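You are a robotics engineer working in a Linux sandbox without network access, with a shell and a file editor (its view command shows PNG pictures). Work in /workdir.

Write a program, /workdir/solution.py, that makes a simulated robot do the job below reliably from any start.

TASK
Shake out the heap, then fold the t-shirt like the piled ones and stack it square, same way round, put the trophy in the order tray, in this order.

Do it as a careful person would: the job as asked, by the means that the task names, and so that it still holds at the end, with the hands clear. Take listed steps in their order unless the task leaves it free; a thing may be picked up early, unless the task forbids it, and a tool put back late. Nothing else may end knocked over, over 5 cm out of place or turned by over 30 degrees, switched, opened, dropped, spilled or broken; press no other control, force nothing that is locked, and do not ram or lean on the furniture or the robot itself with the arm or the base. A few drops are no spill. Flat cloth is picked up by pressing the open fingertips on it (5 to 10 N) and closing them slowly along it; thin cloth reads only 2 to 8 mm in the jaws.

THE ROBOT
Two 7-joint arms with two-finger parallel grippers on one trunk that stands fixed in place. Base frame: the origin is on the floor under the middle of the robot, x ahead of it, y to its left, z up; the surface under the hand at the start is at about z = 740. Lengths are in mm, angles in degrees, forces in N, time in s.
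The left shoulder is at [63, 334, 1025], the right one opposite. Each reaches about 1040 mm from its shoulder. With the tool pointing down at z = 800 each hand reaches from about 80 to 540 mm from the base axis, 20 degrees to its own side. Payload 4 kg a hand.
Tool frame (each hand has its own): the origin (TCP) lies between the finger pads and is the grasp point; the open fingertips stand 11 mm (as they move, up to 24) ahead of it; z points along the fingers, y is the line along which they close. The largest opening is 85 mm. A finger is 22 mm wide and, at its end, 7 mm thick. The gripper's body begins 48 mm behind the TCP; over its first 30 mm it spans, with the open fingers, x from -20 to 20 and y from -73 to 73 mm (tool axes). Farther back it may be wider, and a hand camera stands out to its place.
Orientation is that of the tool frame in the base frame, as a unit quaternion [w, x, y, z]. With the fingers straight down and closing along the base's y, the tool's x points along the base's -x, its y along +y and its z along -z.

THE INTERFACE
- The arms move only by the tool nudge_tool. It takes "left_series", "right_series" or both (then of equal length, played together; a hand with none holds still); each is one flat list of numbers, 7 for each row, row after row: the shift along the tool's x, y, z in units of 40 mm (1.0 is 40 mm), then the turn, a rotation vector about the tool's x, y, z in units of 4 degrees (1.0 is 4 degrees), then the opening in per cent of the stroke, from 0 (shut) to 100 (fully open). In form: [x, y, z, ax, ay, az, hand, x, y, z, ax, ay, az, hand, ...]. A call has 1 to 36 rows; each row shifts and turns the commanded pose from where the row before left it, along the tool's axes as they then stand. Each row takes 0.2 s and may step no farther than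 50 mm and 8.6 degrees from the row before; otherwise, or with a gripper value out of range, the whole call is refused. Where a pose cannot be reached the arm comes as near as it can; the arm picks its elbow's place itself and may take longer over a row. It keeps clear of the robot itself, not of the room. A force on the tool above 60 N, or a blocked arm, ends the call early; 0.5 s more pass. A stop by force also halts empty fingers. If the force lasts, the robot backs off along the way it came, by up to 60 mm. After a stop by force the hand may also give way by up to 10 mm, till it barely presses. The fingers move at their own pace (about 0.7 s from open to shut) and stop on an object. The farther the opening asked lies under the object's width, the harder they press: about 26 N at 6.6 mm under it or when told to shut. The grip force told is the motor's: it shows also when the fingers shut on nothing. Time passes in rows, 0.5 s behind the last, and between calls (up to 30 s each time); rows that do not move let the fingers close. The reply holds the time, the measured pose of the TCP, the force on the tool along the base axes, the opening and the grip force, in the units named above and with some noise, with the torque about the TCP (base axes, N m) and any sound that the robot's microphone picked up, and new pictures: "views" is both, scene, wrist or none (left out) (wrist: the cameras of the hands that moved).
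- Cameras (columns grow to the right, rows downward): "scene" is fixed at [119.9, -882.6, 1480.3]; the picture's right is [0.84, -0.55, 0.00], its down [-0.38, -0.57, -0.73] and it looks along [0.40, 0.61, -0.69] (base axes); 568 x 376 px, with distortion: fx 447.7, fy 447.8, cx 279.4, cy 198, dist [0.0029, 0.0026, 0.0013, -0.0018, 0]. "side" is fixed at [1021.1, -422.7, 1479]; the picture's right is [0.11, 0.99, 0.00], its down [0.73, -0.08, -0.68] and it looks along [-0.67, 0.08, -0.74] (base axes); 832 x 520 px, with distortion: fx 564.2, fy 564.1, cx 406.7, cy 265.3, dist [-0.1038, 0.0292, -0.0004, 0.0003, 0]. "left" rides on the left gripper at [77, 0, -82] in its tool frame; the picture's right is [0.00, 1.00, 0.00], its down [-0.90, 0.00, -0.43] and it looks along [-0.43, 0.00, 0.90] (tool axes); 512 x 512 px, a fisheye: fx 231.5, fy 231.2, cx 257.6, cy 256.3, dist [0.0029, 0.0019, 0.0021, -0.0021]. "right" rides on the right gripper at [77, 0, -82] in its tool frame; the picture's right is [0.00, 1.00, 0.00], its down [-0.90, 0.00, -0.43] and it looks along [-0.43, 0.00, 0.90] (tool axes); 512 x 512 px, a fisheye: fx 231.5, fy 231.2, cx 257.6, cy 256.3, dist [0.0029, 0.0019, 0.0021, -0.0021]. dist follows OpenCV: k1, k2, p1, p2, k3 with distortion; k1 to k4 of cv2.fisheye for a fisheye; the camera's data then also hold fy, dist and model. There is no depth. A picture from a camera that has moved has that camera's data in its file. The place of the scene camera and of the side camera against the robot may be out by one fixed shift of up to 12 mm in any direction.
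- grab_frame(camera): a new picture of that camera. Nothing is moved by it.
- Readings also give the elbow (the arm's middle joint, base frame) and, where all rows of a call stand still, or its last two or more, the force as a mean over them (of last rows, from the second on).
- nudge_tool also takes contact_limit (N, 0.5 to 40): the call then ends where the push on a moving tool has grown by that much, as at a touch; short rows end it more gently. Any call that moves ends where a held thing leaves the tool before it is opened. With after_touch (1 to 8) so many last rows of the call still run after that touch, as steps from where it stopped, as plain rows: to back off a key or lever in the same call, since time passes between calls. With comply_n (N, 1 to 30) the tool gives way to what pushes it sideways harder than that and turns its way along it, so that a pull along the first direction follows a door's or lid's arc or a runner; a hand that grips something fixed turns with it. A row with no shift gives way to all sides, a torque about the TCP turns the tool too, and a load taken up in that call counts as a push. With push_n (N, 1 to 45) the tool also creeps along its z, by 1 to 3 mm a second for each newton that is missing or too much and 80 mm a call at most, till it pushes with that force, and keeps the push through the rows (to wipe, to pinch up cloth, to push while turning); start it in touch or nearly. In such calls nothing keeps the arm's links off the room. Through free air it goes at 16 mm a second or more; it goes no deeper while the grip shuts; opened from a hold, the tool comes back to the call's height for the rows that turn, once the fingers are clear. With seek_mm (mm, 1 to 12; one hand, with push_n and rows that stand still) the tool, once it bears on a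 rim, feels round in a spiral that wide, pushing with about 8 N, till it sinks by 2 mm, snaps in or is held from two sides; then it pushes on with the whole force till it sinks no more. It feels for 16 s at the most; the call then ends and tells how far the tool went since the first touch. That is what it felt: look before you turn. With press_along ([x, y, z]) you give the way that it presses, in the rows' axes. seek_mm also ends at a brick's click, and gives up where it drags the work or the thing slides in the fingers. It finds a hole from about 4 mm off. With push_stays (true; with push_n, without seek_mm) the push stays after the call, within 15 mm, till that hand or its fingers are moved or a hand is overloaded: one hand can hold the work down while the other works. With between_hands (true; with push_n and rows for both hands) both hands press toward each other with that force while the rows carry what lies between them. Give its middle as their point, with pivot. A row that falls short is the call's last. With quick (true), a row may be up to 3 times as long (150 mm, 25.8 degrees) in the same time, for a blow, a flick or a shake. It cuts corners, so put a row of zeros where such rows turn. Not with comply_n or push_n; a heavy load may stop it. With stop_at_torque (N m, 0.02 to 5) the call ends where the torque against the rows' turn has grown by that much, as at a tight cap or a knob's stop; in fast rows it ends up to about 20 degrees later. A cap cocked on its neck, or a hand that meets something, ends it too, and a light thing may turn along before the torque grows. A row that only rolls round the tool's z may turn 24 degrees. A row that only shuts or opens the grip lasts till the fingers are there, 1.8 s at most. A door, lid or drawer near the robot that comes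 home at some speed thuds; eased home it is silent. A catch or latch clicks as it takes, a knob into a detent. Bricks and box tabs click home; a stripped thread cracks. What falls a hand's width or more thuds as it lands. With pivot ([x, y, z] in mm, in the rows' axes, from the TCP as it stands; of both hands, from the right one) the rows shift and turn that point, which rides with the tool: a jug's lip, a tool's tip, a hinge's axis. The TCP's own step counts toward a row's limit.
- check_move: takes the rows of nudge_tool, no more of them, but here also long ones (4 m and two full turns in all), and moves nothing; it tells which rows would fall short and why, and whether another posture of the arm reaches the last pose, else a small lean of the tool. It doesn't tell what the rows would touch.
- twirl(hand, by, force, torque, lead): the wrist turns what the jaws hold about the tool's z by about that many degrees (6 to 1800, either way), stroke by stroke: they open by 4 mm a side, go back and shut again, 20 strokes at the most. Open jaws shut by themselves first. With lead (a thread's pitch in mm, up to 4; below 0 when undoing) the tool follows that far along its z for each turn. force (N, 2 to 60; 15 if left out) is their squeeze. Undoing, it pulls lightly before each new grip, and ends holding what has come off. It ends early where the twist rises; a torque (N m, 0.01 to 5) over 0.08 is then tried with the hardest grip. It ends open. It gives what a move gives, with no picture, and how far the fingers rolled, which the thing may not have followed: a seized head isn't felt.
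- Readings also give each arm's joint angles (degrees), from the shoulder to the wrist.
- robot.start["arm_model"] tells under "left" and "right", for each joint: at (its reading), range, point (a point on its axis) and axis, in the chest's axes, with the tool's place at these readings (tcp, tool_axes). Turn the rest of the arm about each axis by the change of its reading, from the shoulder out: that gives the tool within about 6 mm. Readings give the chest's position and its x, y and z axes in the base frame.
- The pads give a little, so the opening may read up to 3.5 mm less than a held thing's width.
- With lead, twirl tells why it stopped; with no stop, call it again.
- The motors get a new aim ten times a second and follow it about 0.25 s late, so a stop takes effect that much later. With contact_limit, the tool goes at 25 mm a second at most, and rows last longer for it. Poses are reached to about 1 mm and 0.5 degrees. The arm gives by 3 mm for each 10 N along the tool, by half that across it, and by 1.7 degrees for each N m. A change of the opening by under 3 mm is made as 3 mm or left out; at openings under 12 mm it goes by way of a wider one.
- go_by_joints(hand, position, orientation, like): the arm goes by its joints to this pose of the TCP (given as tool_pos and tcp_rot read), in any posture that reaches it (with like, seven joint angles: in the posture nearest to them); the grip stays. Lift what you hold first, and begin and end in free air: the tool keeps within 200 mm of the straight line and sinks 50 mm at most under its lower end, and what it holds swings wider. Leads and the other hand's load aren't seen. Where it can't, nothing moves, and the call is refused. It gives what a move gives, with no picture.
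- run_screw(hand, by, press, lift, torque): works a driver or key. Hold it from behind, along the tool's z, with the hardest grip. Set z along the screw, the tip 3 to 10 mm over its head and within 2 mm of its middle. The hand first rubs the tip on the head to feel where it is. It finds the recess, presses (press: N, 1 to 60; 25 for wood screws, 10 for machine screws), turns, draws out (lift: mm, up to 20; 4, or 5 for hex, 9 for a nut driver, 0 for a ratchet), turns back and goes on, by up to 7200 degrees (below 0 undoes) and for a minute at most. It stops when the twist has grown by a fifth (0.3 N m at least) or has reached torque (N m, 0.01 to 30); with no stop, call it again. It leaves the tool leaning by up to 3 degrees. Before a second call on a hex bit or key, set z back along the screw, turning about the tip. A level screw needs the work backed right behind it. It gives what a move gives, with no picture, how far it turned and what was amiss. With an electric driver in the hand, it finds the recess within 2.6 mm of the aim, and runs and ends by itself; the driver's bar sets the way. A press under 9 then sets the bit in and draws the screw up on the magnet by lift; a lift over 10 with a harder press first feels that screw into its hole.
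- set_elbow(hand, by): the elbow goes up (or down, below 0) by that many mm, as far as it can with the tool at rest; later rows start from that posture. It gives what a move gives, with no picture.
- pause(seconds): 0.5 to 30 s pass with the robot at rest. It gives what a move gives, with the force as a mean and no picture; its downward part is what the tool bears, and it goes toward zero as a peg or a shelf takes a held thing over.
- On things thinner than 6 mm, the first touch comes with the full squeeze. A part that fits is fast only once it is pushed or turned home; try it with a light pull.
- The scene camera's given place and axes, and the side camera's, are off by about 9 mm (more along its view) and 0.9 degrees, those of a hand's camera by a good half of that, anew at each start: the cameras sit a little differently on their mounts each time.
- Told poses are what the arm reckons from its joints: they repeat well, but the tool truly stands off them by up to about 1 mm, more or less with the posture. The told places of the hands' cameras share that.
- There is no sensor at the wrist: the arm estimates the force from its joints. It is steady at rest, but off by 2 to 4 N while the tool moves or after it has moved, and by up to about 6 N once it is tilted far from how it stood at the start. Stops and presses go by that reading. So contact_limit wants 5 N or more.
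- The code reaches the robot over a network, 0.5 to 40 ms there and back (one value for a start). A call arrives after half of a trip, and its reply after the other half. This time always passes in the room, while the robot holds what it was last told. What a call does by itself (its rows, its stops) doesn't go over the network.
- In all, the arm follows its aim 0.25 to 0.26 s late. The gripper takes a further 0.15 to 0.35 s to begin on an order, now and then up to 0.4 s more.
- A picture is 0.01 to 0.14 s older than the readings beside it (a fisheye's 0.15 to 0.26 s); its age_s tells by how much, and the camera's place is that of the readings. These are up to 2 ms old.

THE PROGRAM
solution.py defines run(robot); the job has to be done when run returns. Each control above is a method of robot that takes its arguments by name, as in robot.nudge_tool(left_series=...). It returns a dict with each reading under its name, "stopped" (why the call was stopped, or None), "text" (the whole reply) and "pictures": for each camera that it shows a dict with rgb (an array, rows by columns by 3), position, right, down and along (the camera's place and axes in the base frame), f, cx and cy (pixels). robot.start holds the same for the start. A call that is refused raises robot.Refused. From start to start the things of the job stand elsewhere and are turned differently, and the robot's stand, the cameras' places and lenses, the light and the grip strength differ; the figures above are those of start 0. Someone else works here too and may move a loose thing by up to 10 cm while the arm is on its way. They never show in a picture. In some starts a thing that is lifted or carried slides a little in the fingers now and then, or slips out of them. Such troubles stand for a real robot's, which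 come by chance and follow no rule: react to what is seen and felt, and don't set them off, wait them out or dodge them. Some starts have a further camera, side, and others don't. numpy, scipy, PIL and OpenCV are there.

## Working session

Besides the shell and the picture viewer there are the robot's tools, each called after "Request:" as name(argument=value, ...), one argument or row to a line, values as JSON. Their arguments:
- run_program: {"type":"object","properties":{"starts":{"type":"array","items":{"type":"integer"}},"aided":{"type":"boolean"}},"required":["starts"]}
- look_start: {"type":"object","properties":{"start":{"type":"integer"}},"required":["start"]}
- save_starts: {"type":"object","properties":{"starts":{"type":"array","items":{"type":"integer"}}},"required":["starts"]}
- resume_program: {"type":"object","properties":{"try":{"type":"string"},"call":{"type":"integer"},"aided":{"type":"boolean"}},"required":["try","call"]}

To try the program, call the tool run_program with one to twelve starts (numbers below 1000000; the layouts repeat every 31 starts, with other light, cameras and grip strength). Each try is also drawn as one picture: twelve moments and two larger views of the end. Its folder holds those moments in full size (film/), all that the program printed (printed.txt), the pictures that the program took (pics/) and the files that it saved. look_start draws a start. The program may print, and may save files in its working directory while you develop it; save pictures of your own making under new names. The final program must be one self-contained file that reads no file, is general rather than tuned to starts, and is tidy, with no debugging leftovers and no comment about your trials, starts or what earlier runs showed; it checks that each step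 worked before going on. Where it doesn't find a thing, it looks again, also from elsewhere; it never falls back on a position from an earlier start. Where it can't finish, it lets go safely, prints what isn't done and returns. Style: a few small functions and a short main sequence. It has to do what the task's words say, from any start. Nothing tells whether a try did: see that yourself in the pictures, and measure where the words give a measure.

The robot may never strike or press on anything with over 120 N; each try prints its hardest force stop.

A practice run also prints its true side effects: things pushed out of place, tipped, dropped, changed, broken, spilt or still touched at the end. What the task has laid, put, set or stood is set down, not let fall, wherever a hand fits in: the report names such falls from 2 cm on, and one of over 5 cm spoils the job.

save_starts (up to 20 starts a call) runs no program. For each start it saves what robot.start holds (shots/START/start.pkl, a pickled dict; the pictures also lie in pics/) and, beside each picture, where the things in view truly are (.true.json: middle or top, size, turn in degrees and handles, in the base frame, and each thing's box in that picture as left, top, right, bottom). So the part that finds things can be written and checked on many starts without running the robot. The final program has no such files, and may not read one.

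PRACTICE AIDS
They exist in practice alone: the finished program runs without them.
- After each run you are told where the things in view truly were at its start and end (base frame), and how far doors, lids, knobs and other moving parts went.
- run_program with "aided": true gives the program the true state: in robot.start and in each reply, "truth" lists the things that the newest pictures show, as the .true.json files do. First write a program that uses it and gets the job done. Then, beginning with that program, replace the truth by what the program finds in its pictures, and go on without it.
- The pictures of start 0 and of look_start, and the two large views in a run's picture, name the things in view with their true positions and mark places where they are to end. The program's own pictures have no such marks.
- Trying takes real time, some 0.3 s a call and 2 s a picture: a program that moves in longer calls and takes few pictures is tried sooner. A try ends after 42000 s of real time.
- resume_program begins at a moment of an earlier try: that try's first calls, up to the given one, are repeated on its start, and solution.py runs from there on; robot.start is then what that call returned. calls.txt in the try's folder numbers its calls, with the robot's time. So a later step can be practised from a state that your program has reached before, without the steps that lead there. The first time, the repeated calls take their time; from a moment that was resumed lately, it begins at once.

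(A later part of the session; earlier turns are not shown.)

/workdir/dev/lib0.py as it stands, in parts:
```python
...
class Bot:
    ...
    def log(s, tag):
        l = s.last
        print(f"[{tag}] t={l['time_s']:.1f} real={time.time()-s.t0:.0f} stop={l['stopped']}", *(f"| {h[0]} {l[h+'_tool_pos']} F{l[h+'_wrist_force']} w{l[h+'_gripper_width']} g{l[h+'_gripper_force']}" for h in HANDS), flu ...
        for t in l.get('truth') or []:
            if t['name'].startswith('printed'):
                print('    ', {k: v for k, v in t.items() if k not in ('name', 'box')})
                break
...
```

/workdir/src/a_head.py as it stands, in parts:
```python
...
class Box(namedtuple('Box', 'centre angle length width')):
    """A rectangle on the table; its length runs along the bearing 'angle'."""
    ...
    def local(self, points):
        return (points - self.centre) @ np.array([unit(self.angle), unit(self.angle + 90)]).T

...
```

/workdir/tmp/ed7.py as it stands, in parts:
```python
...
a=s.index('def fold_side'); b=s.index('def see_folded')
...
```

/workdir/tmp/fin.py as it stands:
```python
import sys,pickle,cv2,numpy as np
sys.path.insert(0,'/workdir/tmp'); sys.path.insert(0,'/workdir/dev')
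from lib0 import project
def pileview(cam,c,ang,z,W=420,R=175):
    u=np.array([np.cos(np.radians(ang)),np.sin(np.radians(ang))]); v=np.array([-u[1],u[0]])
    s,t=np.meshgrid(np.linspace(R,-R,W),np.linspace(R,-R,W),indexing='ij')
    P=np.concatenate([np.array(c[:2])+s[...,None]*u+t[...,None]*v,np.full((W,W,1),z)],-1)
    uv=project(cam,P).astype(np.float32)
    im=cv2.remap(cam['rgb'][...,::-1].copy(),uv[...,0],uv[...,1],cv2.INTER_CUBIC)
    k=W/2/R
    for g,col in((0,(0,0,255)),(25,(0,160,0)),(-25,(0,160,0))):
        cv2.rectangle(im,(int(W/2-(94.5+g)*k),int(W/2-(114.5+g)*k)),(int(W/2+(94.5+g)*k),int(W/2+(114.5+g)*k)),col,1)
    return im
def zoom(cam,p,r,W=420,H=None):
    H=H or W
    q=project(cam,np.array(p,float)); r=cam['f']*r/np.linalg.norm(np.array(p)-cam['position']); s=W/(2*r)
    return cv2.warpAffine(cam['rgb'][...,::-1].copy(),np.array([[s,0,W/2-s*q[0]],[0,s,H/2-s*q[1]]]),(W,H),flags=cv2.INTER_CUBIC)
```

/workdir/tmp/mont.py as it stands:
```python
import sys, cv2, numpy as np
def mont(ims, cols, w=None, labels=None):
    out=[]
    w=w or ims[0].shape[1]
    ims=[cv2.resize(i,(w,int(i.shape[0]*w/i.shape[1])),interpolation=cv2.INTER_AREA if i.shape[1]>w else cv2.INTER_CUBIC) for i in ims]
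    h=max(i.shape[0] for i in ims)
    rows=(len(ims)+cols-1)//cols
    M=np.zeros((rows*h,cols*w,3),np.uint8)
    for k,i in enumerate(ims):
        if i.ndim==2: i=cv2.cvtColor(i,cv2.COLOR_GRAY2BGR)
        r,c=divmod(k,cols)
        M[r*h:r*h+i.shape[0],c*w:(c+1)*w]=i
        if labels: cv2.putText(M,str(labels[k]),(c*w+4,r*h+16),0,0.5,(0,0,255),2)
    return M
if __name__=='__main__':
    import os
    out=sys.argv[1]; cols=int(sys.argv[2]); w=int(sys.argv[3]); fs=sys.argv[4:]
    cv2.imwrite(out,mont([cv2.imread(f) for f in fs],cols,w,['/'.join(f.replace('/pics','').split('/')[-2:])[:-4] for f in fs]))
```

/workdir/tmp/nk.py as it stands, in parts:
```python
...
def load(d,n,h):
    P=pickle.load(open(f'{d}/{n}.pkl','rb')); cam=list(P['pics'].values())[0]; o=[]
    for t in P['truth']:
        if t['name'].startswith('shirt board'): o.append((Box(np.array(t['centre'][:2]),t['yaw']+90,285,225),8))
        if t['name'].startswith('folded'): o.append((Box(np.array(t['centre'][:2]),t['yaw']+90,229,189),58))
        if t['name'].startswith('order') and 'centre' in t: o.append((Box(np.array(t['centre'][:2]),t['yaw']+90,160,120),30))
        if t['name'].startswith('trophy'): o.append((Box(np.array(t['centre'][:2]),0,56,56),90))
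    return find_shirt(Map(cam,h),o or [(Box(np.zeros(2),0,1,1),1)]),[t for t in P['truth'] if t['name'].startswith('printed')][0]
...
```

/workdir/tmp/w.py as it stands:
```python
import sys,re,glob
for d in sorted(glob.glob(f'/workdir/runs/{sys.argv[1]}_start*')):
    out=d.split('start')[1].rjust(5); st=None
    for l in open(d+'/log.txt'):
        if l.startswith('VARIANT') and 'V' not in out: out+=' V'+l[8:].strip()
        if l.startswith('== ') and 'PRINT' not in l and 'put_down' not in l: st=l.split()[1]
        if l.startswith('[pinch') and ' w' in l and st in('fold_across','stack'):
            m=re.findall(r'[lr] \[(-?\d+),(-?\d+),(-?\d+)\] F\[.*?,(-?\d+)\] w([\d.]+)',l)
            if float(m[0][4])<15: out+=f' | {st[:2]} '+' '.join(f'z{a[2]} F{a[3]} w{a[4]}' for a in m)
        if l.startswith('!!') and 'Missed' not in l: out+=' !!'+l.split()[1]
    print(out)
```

```bash
cd /workdir && cat tmp/brief.sh && tmp/brief.sh 037 400; python3 tmp/cs.py 037; python3 tmp/w.py 037
```

```text
#!/bin/bash
for d in /workdir/runs/$1_start*; do echo "#### $d"; grep -E '^(==|!!|END|lane|   TEXT)|Trouble:|Error' $d/log.txt | cut -c1-${2:-170} | tr '\n' ';' | sed 's/== //g'; echo; done
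#### /workdir/runs/037_start101
lane [ 552. -171.] collar_x 330.0 left_end -21 shift {'left': array([  2.,   4., -15.]), 'right': array([ -4.,   3., -13.])};spread 24;hang_by_hem False;fold_side -1 329.02222222222224;fold_side 1 329.02222222222224;fold_across;stack;check_stack;take_trophy;near_tray;END OK;
#### /workdir/runs/037_start102
lane [552. -90.] collar_x 330.0 left_end 60 shift {'left': array([ -1.,  -1., -11.]), 'right': array([-0., -0., -7.])};spread 24;hang_by_hem True;fold_side -1 315.02222222222224;fold_side 1 315.02222222222224;fold_across;stack;check_stack;take_trophy;near_tray;END OK;
#### /workdir/runs/037_start114
lane [ 552. -188.] collar_x 330.0 left_end -38 shift {'left': array([  4.,   5., -15.]), 'right': array([ 4.,  3., -3.])};spread 24;hang_by_hem True;fold_side -1 311.22222222222223;fold_side 1 311.22222222222223;fold_across;stack;check_stack;!! check_stack Trouble('the shirt does not lie square on the pile');put_down;PRINT Trying again: the shirt does not lie square on the pile;!! find_shirt Trouble('the shirt was not found');!! find_shirt Trouble('the shirt was not found');!! find_shirt Trouble('the shirt was not found');!! find_shirt Trouble('the shirt was not found');draw_off_pile;!! draw_off_pile Missed('a pinch caught no cloth');put_down;PRINT Not done: fold and stack the t-shirt; put the trophy in the order tray (a pinch caught no cloth);END OK;
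#### /workdir/runs/037_start87
lane [ 552. -108.] collar_x 330.0 left_end 42 shift {'left': array([-3., -0., -7.]), 'right': array([-5.,  6.,  3.])};spread 24;hang_by_hem False;fold_side -1 321.15555555555557;fold_side 1 321.15555555555557;fold_across;stack;check_stack;!! check_stack Trouble('the shirt does not lie square on the pile');put_down;PRINT Trying again: the shirt does not lie square on the pile;!! find_shirt Trouble('the shirt was not found');!! find_shirt Trouble('the shirt was not found');!! find_shirt Trouble('the shirt was not found');!! find_shirt Trouble('the shirt was not found');draw_off_pile;put_down;spread 24;hang_by_hem True;spread 24;spread 24;hang_by_hem False;hang_by_hem False;fold_side -1 316.44444444444446;fold_side 1 316.44444444444446;fold_across;!! fold_across Trouble('the fold is not square');put_down;PRINT Not done: fold and stack the t-shirt; put the trophy in the order tray (the fold is not square);END OK;
#### /workdir/runs/037_start88
lane [ 552. -101.] collar_x 330.0 left_end 49 shift {'left': array([-6., -2., -1.]), 'right': array([-1., -2., -5.])};spread 24;hang_by_hem True;fold_side -1 317.0888888888889;fold_side 1 317.0888888888889;fold_across;stack;check_stack;!! check_stack Trouble('the shirt does not lie square on the pile');put_down;PRINT Trying again: the shirt does not lie square on the pile;!! find_shirt Trouble('the shirt was not found');!! find_shirt Trouble('the shirt was not found');!! find_shirt Trouble('the shirt was not found');!! find_shirt Trouble('the shirt was not found');draw_off_pile;put_down;spread 24;spread 24;spread 24;spread 24;spread 24;spread 24;hang_by_hem False;fold_side -1 323.6222222222222;fold_side 1 323.6222222222222;fold_across;stack;check_stack;take_trophy;near_tray;END OK;
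#### /workdir/runs/037_start89
lane [552. -90.] collar_x 330.0 left_end 60 shift {'left': array([ -8.,   3., -10.]), 'right': array([5., 8., 4.])};spread 24;hang_by_hem True;fold_side -1 319.7111111111111;fold_side 1 319.7111111111111;fold_across;stack;check_stack;!! check_stack Trouble('the shirt does not lie square on the pile');put_down;PRINT Trying again: the shirt does not lie square on the pile;!! find_shirt Trouble('the shirt was not found');!! find_shirt Trouble('the shirt was not found');!! find_shirt Trouble('the shirt was not found');!! find_shirt Trouble('the shirt was not found');draw_off_pile;!! draw_off_pile Missed('a pinch caught no cloth');put_down;PRINT Not done: fold and stack the t-shirt; put the trophy in the order tray (a pinch caught no cloth);END OK;
#### /workdir/runs/037_start90
lane [ 552. -139.] collar_x 330.0 left_end 11 shift {'left': array([  3.,   3., -20.]), 'right': array([-0., -5.,  2.])};spread 24;hang_by_hem True;fold_side -1 320.1333333333333;fold_side 1 320.1333333333333;fold_across;!! fold_across Trouble('a hand was empty');put_down;PRINT Trying again: a hand was empty;spread 24;spread 24;spread 24;spread 24;!! spread Trouble('stopped in row 5 (left hand): the held thing left the tool; the commanded pose is now the measured one');put_down;spread 24;spread 24;spread 24;hang_by_hem True;!! hang_by_hem Trouble('stopped in row 4 (right hand): the held thing left the tool; the commanded pose is now the measured one');put_down;put_down;PRINT Not done: fold and stack the t-shirt; put the trophy in the order tray (the shirt did not come to lie flat);END OK;
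#### /workdir/runs/037_start91
lane [552. -90.] collar_x 330.0 left_end 60 shift {'left': array([-5.,  8., -3.]), 'right': array([-4., -7., 16.])};spread 24;hang_by_hem False;fold_side -1 315.4222222222222;fold_side 1 315.4222222222222;fold_across;stack;check_stack;take_trophy;near_tray;END OK;
#### /workdir/runs/037_start96
lane [ 552. -168.] collar_x 330.0 left_end -18 shift {'left': array([-4.,  3., -4.]), 'right': array([1., 3., 1.])};spread 24;hang_by_hem False;fold_side -1 324.22222222222223;fold_side 1 324.22222222222223;fold_across;stack;!! stack Trouble('the fold is not square');put_down;PRINT Trying again: the fold is not square;spread 24;hang_by_hem False;spread 24;spread 24;spread 24;spread 24;hang_by_hem True;fold_side -1 311.1111111111111;fold_side 1 311.1111111111111;fold_across;stack;check_stack;take_trophy;near_tray;END OK;
#### /workdir/runs/037_start97
lane [552. -90.] collar_x 330.0 left_end 60 shift {'left': array([ -2.,   4., -13.]), 'right': array([-0.,  2., -1.])};spread 24;hang_by_hem True;fold_side -1 318.4888888888889;fold_side 1 318.4888888888889;fold_across;stack;check_stack;take_trophy;near_tray;END OK;
#### /workdir/runs/037_start98
lane [ 552. -100.] collar_x 330.0 left_end 50 shift {'left': array([ -1.,   1., -14.]), 'right': array([3., 3., 3.])};spread 24;hang_by_hem True;fold_side -1 321.5111111111111;fold_side 1 321.5111111111111;!! fold_side Missed('a pinch caught no cloth');put_down;PRINT Trying again: a pinch caught no cloth;fold_side 1 321.5111111111111;fold_across;stack;check_stack;take_trophy;near_tray;END OK;
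#### /workdir/runs/037_start99
lane [ 552. -223.] collar_x 330.0 left_end -73 shift {'left': array([ -2.,   3., -14.]), 'right': array([-8., -4.,  2.])};spread 24;hang_by_hem True;fold_side -1 318.84444444444443;fold_side 1 318.84444444444443;fold_across;stack;check_stack;take_trophy;near_tray;END OK;
037_start101 [17. -6.]   0.1 sil [-123. -106.] [134. 101.] neck [110.  -8.] 1 own [91. 29.] [ 88. -10.] [ 17. -61.] [12. 18.] top 36 0.26
037_start102 [5. 1.]  -2.0 sil [-124. -107.] [136. 104.] neck [110.  -2.] 5 own [109.  62.] [ 96. -40.] [  2. -67.] [  2. -22.] top 36 0.27
037_start114 [  9. -19.]  -5.2 sil [-121. -120.] [137. 126.] neck [115. -57.] 4 own [102. 105.] [107. -63.] [ 29. -85.] [78. 39.] top 38 0.3
/037_start87 [ -3. -11.] -10.9 sil [-139. -116.] [135. 101.] neck [ 89. -29.] 3 own [89. 13.] [ 69. -42.] [ 18. -72.] [-9. -1.] top 36 0.26
/037_start88 [-3.  9.]  -7.5 sil [-132. -125.] [135.  98.] neck [108.  -4.] 9 own [96.  3.] [ 71. -50.] [  -2. -107.] [ 22. -22.] top 37 0.28
/037_start88 [-6. -4.]  -5.8 sil [-125. -106.] [135.  98.] neck [ 93. -19.] 11 own [85.  9.] [ 76. -31.] [ 15. -62.] [-16.  44.] top 38 0.25
/037_start89 [11. -7.] -10.6 sil [-124. -115.] [136. 100.] neck [108. -26.] 1 own [110.  16.] [ 55. -48.] [ 23. -99.] [ 41. -16.] top 38 0.26
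/037_start91 [-3. -0.]  -6.0 sil [-129. -110.] [134.  99.] neck [96. -9.] 1 own [84.  4.] [ 78. -53.] [-13. -32.] [15. 52.] top 35 0.26
/037_start96 [ 21. -13.]  -7.1 sil [-123. -107.] [136.  99.] neck [117. -34.] -2 own [84. 28.] [ 74. -18.] [ 41. -59.] [55.  8.] top 43 0.27
/037_start97 [19.  7.]  -1.8 sil [-125. -105.] [135. 114.] neck [122.   4.] -2 own [85. 41.] [37. -1.] [ 39. -65.] [50.  8.] top 39 0.29
/037_start98 [-2. -4.]  -6.0 sil [-124. -107.] [136.  99.] neck [101. -15.] 4 own [106.  46.] [ 87. -44.] [ 17. -69.] [16.  2.] top 37 0.27
/037_start99 [8. 0.]  -5.4 sil [-130. -112.] [137.  99.] neck [110. -12.] 2 own [82.  7.] [ 67. -52.] [  8. -81.] [  5. -33.] top 37 0.27
  101 | fo z9 F7 w3.1 z5 F7 w5.3 | st z11 F7 w6.4 z9 F5 w6.4
  102 | fo z7 F9 w4.9 z6 F8 w4.1 | st z12 F6 w6.8 z10 F7 w6.8
  114 | fo z10 F7 w4.4 z8 F7 w3.2 | st z11 F3 w2.3 z14 F4 w4.8 !!check_stack !!find_shirt !!find_shirt !!find_shirt !!find_shirt
   87 | fo z8 F9 w3.1 z6 F8 w4.4 | st z10 F7 w7.3 z9 F9 w8.8 !!check_stack !!find_shirt !!find_shirt !!find_shirt !!find_shirt !!fold_across
   88 | fo z8 F8 w3.6 z6 F7 w3.6 | st z14 F7 w5.8 z16 F4 w6.1 !!check_stack !!find_shirt !!find_shirt !!find_shirt !!find_shirt | fo z9 F8 w4.0 z7 F8 w2.9 | st z13 F4 w7.2 z13 F7 w7.2
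   89 | fo z8 F7 w2.9 z6 F8 w4.1 | st z11 F8 w6.7 z12 F7 w6.5 !!check_stack !!find_shirt !!find_shirt !!find_shirt !!find_shirt
   90 | fo z7 F7 w1.1 z6 F9 w4.6 !!fold_across !!spread !!hang_by_hem
   91 | fo z7 F8 w3.2 z7 F8 w4.9 | st z10 F5 w8.5 z13 F7 w7.2
   96 | fo z9 F8 w2.9 z5 F9 w4.3 !!stack | fo z9 F7 w1.2 z6 F9 w4.3 | st z12 F5 w5.2 z7 F14 w8.8
   97 | fo z9 F6 w2.7 z7 F8 w2.7 | st z12 F5 w6.1 z11 F8 w7.2
   98 | fo z8 F9 w6.5 z5 F8 w4.1 | st z13 F7 w6.5 z10 F7 w6.0
   99 | fo z10 F8 w3.5 z8 F8 w2.9 | st z15 F6 w7.2 z14 F6 w6.7
```

```bash
cd /workdir && cat tmp/g.py tmp/cs.py; python3 tmp/g.py 037 5 380 pile
```

```text
# g.py RUN cols width [starts]: per stacking: T, strip, packet, pile
import sys,pickle,re,glob,cv2,numpy as np
sys.path.insert(0,'/workdir/tmp'); sys.path.insert(0,'/workdir/dev')
from fin import pileview
from v import top
from mont import mont
num=lambda s:[float(x) for x in re.findall(r'-?\d+\.?\d*',s)]
def rounds(d):
    L=open(d+'/log.txt').read().split('\n'); R=[]; stage=None; pic=None; pile=None; last=None
    for l in L:
        if l.startswith('<p'): pic=l[1:].split()[0]
        if l.startswith('== fold_side -1') and stage!='fsR': R.append({}); stage='fsR'
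        elif l.startswith('== fold_side 1'): stage='fsL'
        elif l.startswith('== ') and not l.startswith('== fold_side') and 'PRINT' not in l and 'put_down' not in l: stage=l.split()[1]
        if l.startswith('    find_shirt') and stage in('fsR','fsL','fold_across','stack'): R[-1][stage]=(pic,num(l.split('box')[1].split('{')[0]))
        if l.startswith('    find_pile') and stage=='stack': pile=num(l.split('{')[0])
        if stage=='check_stack' and l.startswith('<p') and 'pile' not in R[-1]: R[-1]['pile']=(pic,pile)
    return R
if __name__=='__main__':
  cols,w=int(sys.argv[2]),int(sys.argv[3]); kinds=sys.argv[4].split(','); ims=[];lab=[]
  for a in sys.argv[5:] or [d.split('start')[1] for d in sorted(glob.glob(f'/workdir/runs/{sys.argv[1]}_start*'))]:
    s,*sel=a.split(':'); d=f'/workdir/runs/{sys.argv[1]}_start{s}'
    for k,r in enumerate(rounds(d)):
        if sel and str(k) not in sel[0]: continue
        if kinds[-1] not in r and not sel: continue
        for kind in kinds:
            if kind not in r: ims.append(np.zeros((w,w,3),np.uint8)); lab.append(''); continue
            n,b=r[kind]; P=pickle.load(open(f'{d}/{n}.pkl','rb')); cam=list(P['pics'].values())[0]
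            if kind=='pile': ims.append(pileview(cam,b[:2],b[2],803,w,160))
            elif kind=='stack': ims.append(pileview(cam,b[:2],b[2],762,w,160))
            else: ims.append(top(P,list(P['pics'])[0],b[0]-260,b[0]+260,b[1]-260,b[1]+260,520/w,748)[::-1,::-1].copy())
            lab.append(f'{s}.{k} {n} {b[3]:.0f}x{b[4]:.0f}')
  cv2.imwrite('/workdir/tmp/a.jpg',mont(ims,cols,w,lab))
import sys,pickle,glob
sys.path.insert(0,'/workdir/tmp')
exec(''.join(open(f'/workdir/src/{f}.py').read() for f in ('a_head','b_arms','c_see','d_shirt','e_steps')))
np.set_printoptions(precision=0,suppress=True,linewidth=200)
for d in sorted(sum((glob.glob(f'/workdir/runs/{r}_start*') for r in sys.argv[1:]),[])):
    on=False
    for l in open(d+'/log.txt'):
        if l.startswith('== check_stack'): on=True
        if l.startswith('<p') and on:
            on=False; P=pickle.load(open(f'{d}/{l[1:].split()[0]}.pkl','rb')); cam=P['pics']['left']
            t=max((t for t in P['truth'] if t['name'].startswith('folded')),key=lambda t:t['centre'][2]); T=Box(np.array(t['centre'][:2]),t['yaw']+90,229,189)
            s=[t for t in P['truth'] if t['name'].startswith('printed')][0]
            try: top=find_pile(Map(cam,78.)); tp=f'{T.local(top.centre)} {wrap(top.angle-T.angle):5.1f}'
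            except Trouble: tp='no print'
            v=Map(cam,52.); L=T.local(v.nearest_first(blobs(v.coloured,20000))[0].outline)
            print(d[-12:].rjust(12),tp,'sil',L.min(0),L.max(0),'neck',T.local(np.array(s['neck'][:2])),int(s['neck'][2]-788),'own',*T.local(np.array(s['own_corners'])[:,:2]),'top',int(s['top_z']-788),s['lies_open'])
```

View /workdir/tmp/a.jpg

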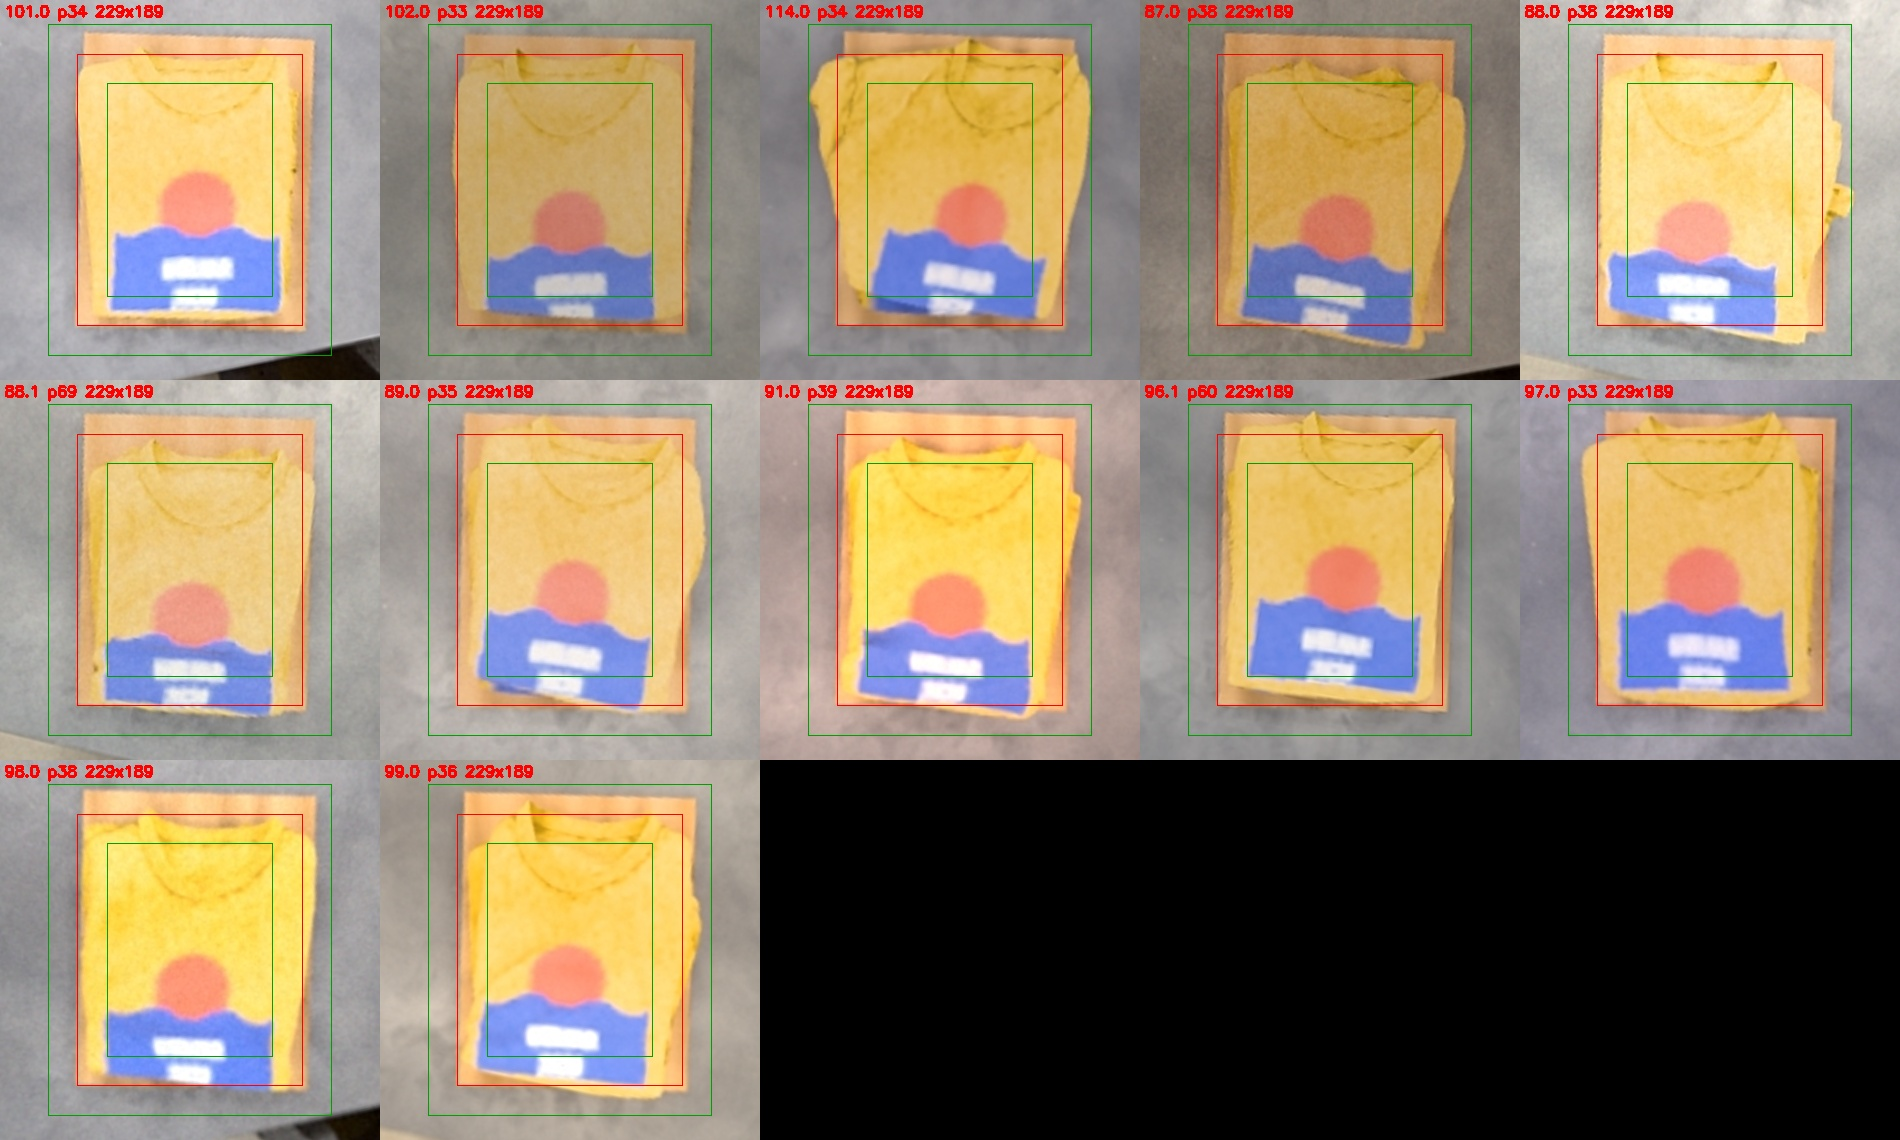

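```bash
cd /workdir && python3 tmp/g.py 037 6 320 fold_across,stack,pile 101 102 114 87:0 88:0 89 91 96:1 98 99; grep -h -E "shoulder" runs/037_start*/log.txt | tr '\n' ' '
```

```text
    shoulder 119     shoulder 122     shoulder 117     shoulder 105     shoulder 121     shoulder 92     shoulder 120     shoulder 111     shoulder 117     shoulder 83     shoulder 118     shoulder 100     shoulder 118     shoulder 105     shoulder 114     shoulder 83     shoulder 117     shoulder 93     shoulder 118     shoulder 94     shoulder 116     shoulder 86     shoulder 117     shoulder 97     shoulder 117     shoulder 103     shoulder 115     shoulder 81     shoulder 116     shoulder 97     shoulder 117     shoulder 102     shoulder 117     shoulder 72     shoulder 117     shoulder 90     shoulder 116     shoulder 102     shoulder 117     shoulder 98     shoulder 117     shoulder 108     shoulder 115     shoulder 111     shoulder 118     shoulder 85     shoulder 119     shoulder 107     shoulder 116     shoulder 75     shoulder 117     shoulder 91     shoulder 116     shoulder 102 
```

View /workdir/tmp/a.jpg

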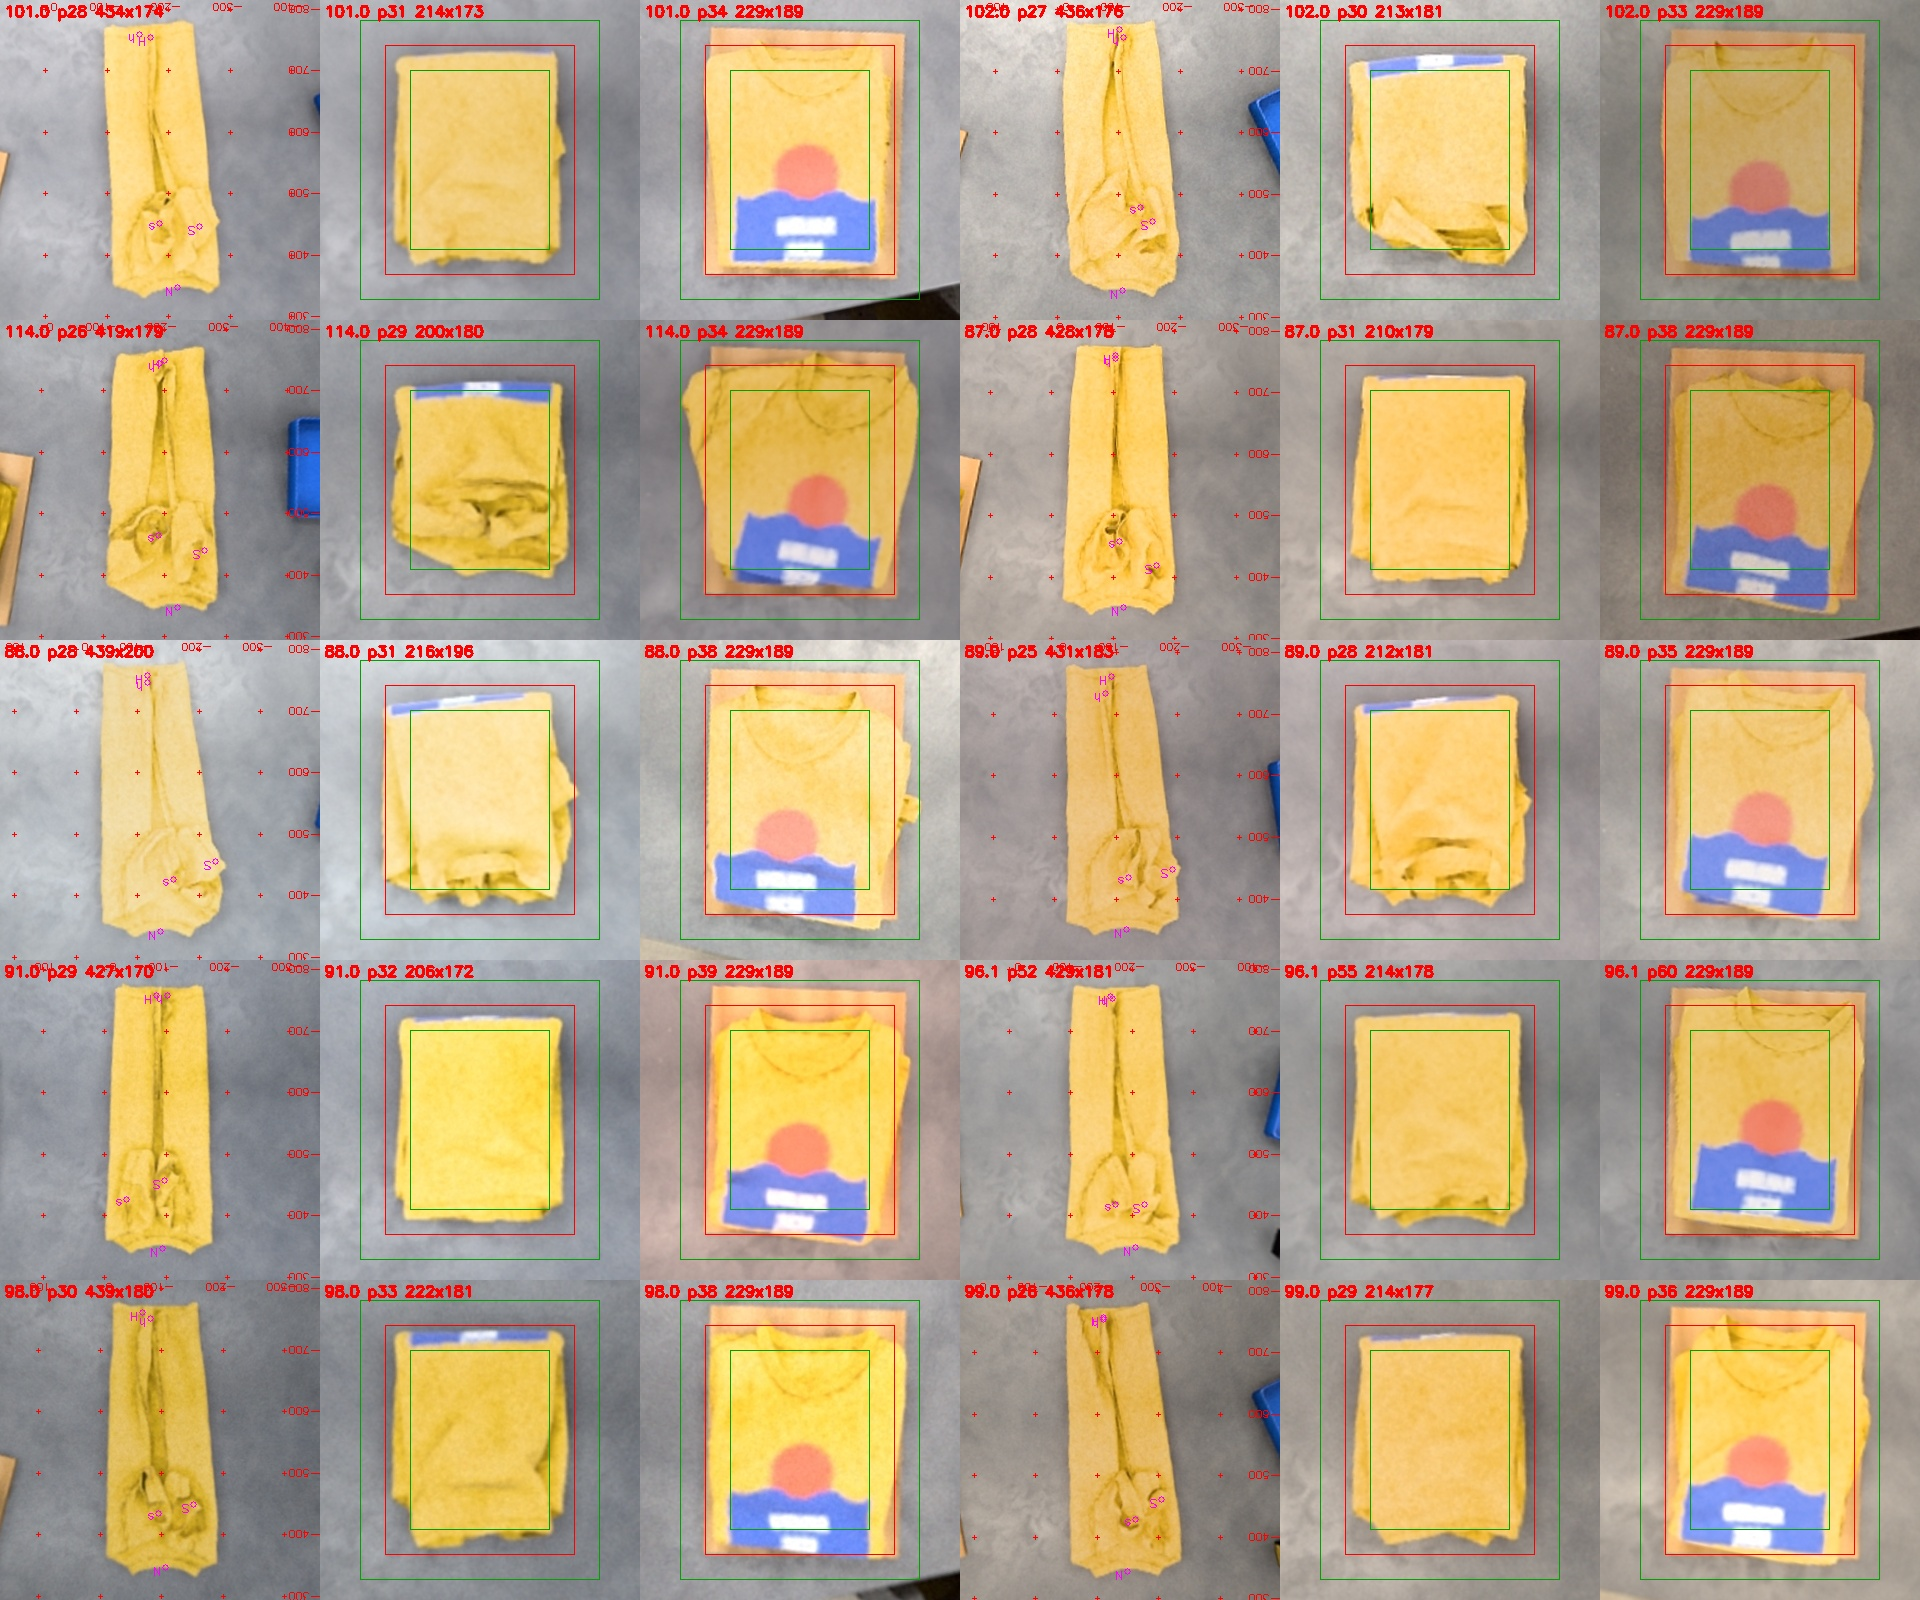

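```bash
cd /workdir && cat tmp/fin.py | head -30; cat > tmp/sh.py <<'E'
import sys,pickle,re,glob,cv2,numpy as np
sys.path.insert(0,'/workdir/tmp'); sys.path.insert(0,'/workdir/dev')
from fin import pileview
from mont import mont
exec(''.join(open(f'/workdir/src/{f}.py').read() for f in ('a_head','b_arms','c_see','d_shirt','e_steps')))
num=lambda s:[float(x) for x in re.findall(r'-?\d+\.?\d*',s)]
ims=[];lab=[]
for s in sys.argv[2:]:
    d=f'/workdir/runs/{sys.argv[1]}_start{s}'
    for l in open(d+'/log.txt'):
        if l.startswith('<p'): pic=l[1:].split()[0]
        if l.startswith('    find_pile') and stage=='stack': pile=num(l.split('{')[0])
        if l.startswith('== '): stage=l.split()[1]
        elif 'stage' not in dir(): stage=''
        if l.startswith('    shoulder'):
            P=pickle.load(open(f'{d}/{pic}.pkl','rb')); h=list(P['pics'])[0]
            t=[t for t in P['truth'] if t['name'].startswith('printed')]
            B=Box(np.array(pile[:2]),pile[2],0,0)
            nk=B.local(np.array(t[0]['neck'][:2])).round() if t else ''
            ims.append(pileview(P['pics'][h],pile[:2],pile[2],806,320,160)); lab.append(f'{s} {h} {l.split()[1]} {nk}')
cv2.imwrite('/workdir/tmp/a.jpg',mont(ims,6,320,lab))
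E
python3 tmp/sh.py 037 87 89 91 96 101 102 97
```

```text
import sys,pickle,cv2,numpy as np
sys.path.insert(0,'/workdir/tmp'); sys.path.insert(0,'/workdir/dev')
from lib0 import project
def pileview(cam,c,ang,z,W=420,R=175):
    u=np.array([np.cos(np.radians(ang)),np.sin(np.radians(ang))]); v=np.array([-u[1],u[0]])
    s,t=np.meshgrid(np.linspace(R,-R,W),np.linspace(R,-R,W),indexing='ij')
    P=np.concatenate([np.array(c[:2])+s[...,None]*u+t[...,None]*v,np.full((W,W,1),z)],-1)
    uv=project(cam,P).astype(np.float32)
    im=cv2.remap(cam['rgb'][...,::-1].copy(),uv[...,0],uv[...,1],cv2.INTER_CUBIC)
    k=W/2/R
    for g,col in((0,(0,0,255)),(25,(0,160,0)),(-25,(0,160,0))):
        cv2.rectangle(im,(int(W/2-(94.5+g)*k),int(W/2-(114.5+g)*k)),(int(W/2+(94.5+g)*k),int(W/2+(114.5+g)*k)),col,1)
    return im
def zoom(cam,p,r,W=420,H=None):
    H=H or W
    q=project(cam,np.array(p,float)); r=cam['f']*r/np.linalg.norm(np.array(p)-cam['position']); s=W/(2*r)
    return cv2.warpAffine(cam['rgb'][...,::-1].copy(),np.array([[s,0,W/2-s*q[0]],[0,s,H/2-s*q[1]]]),(W,H),flags=cv2.INTER_CUBIC)
```

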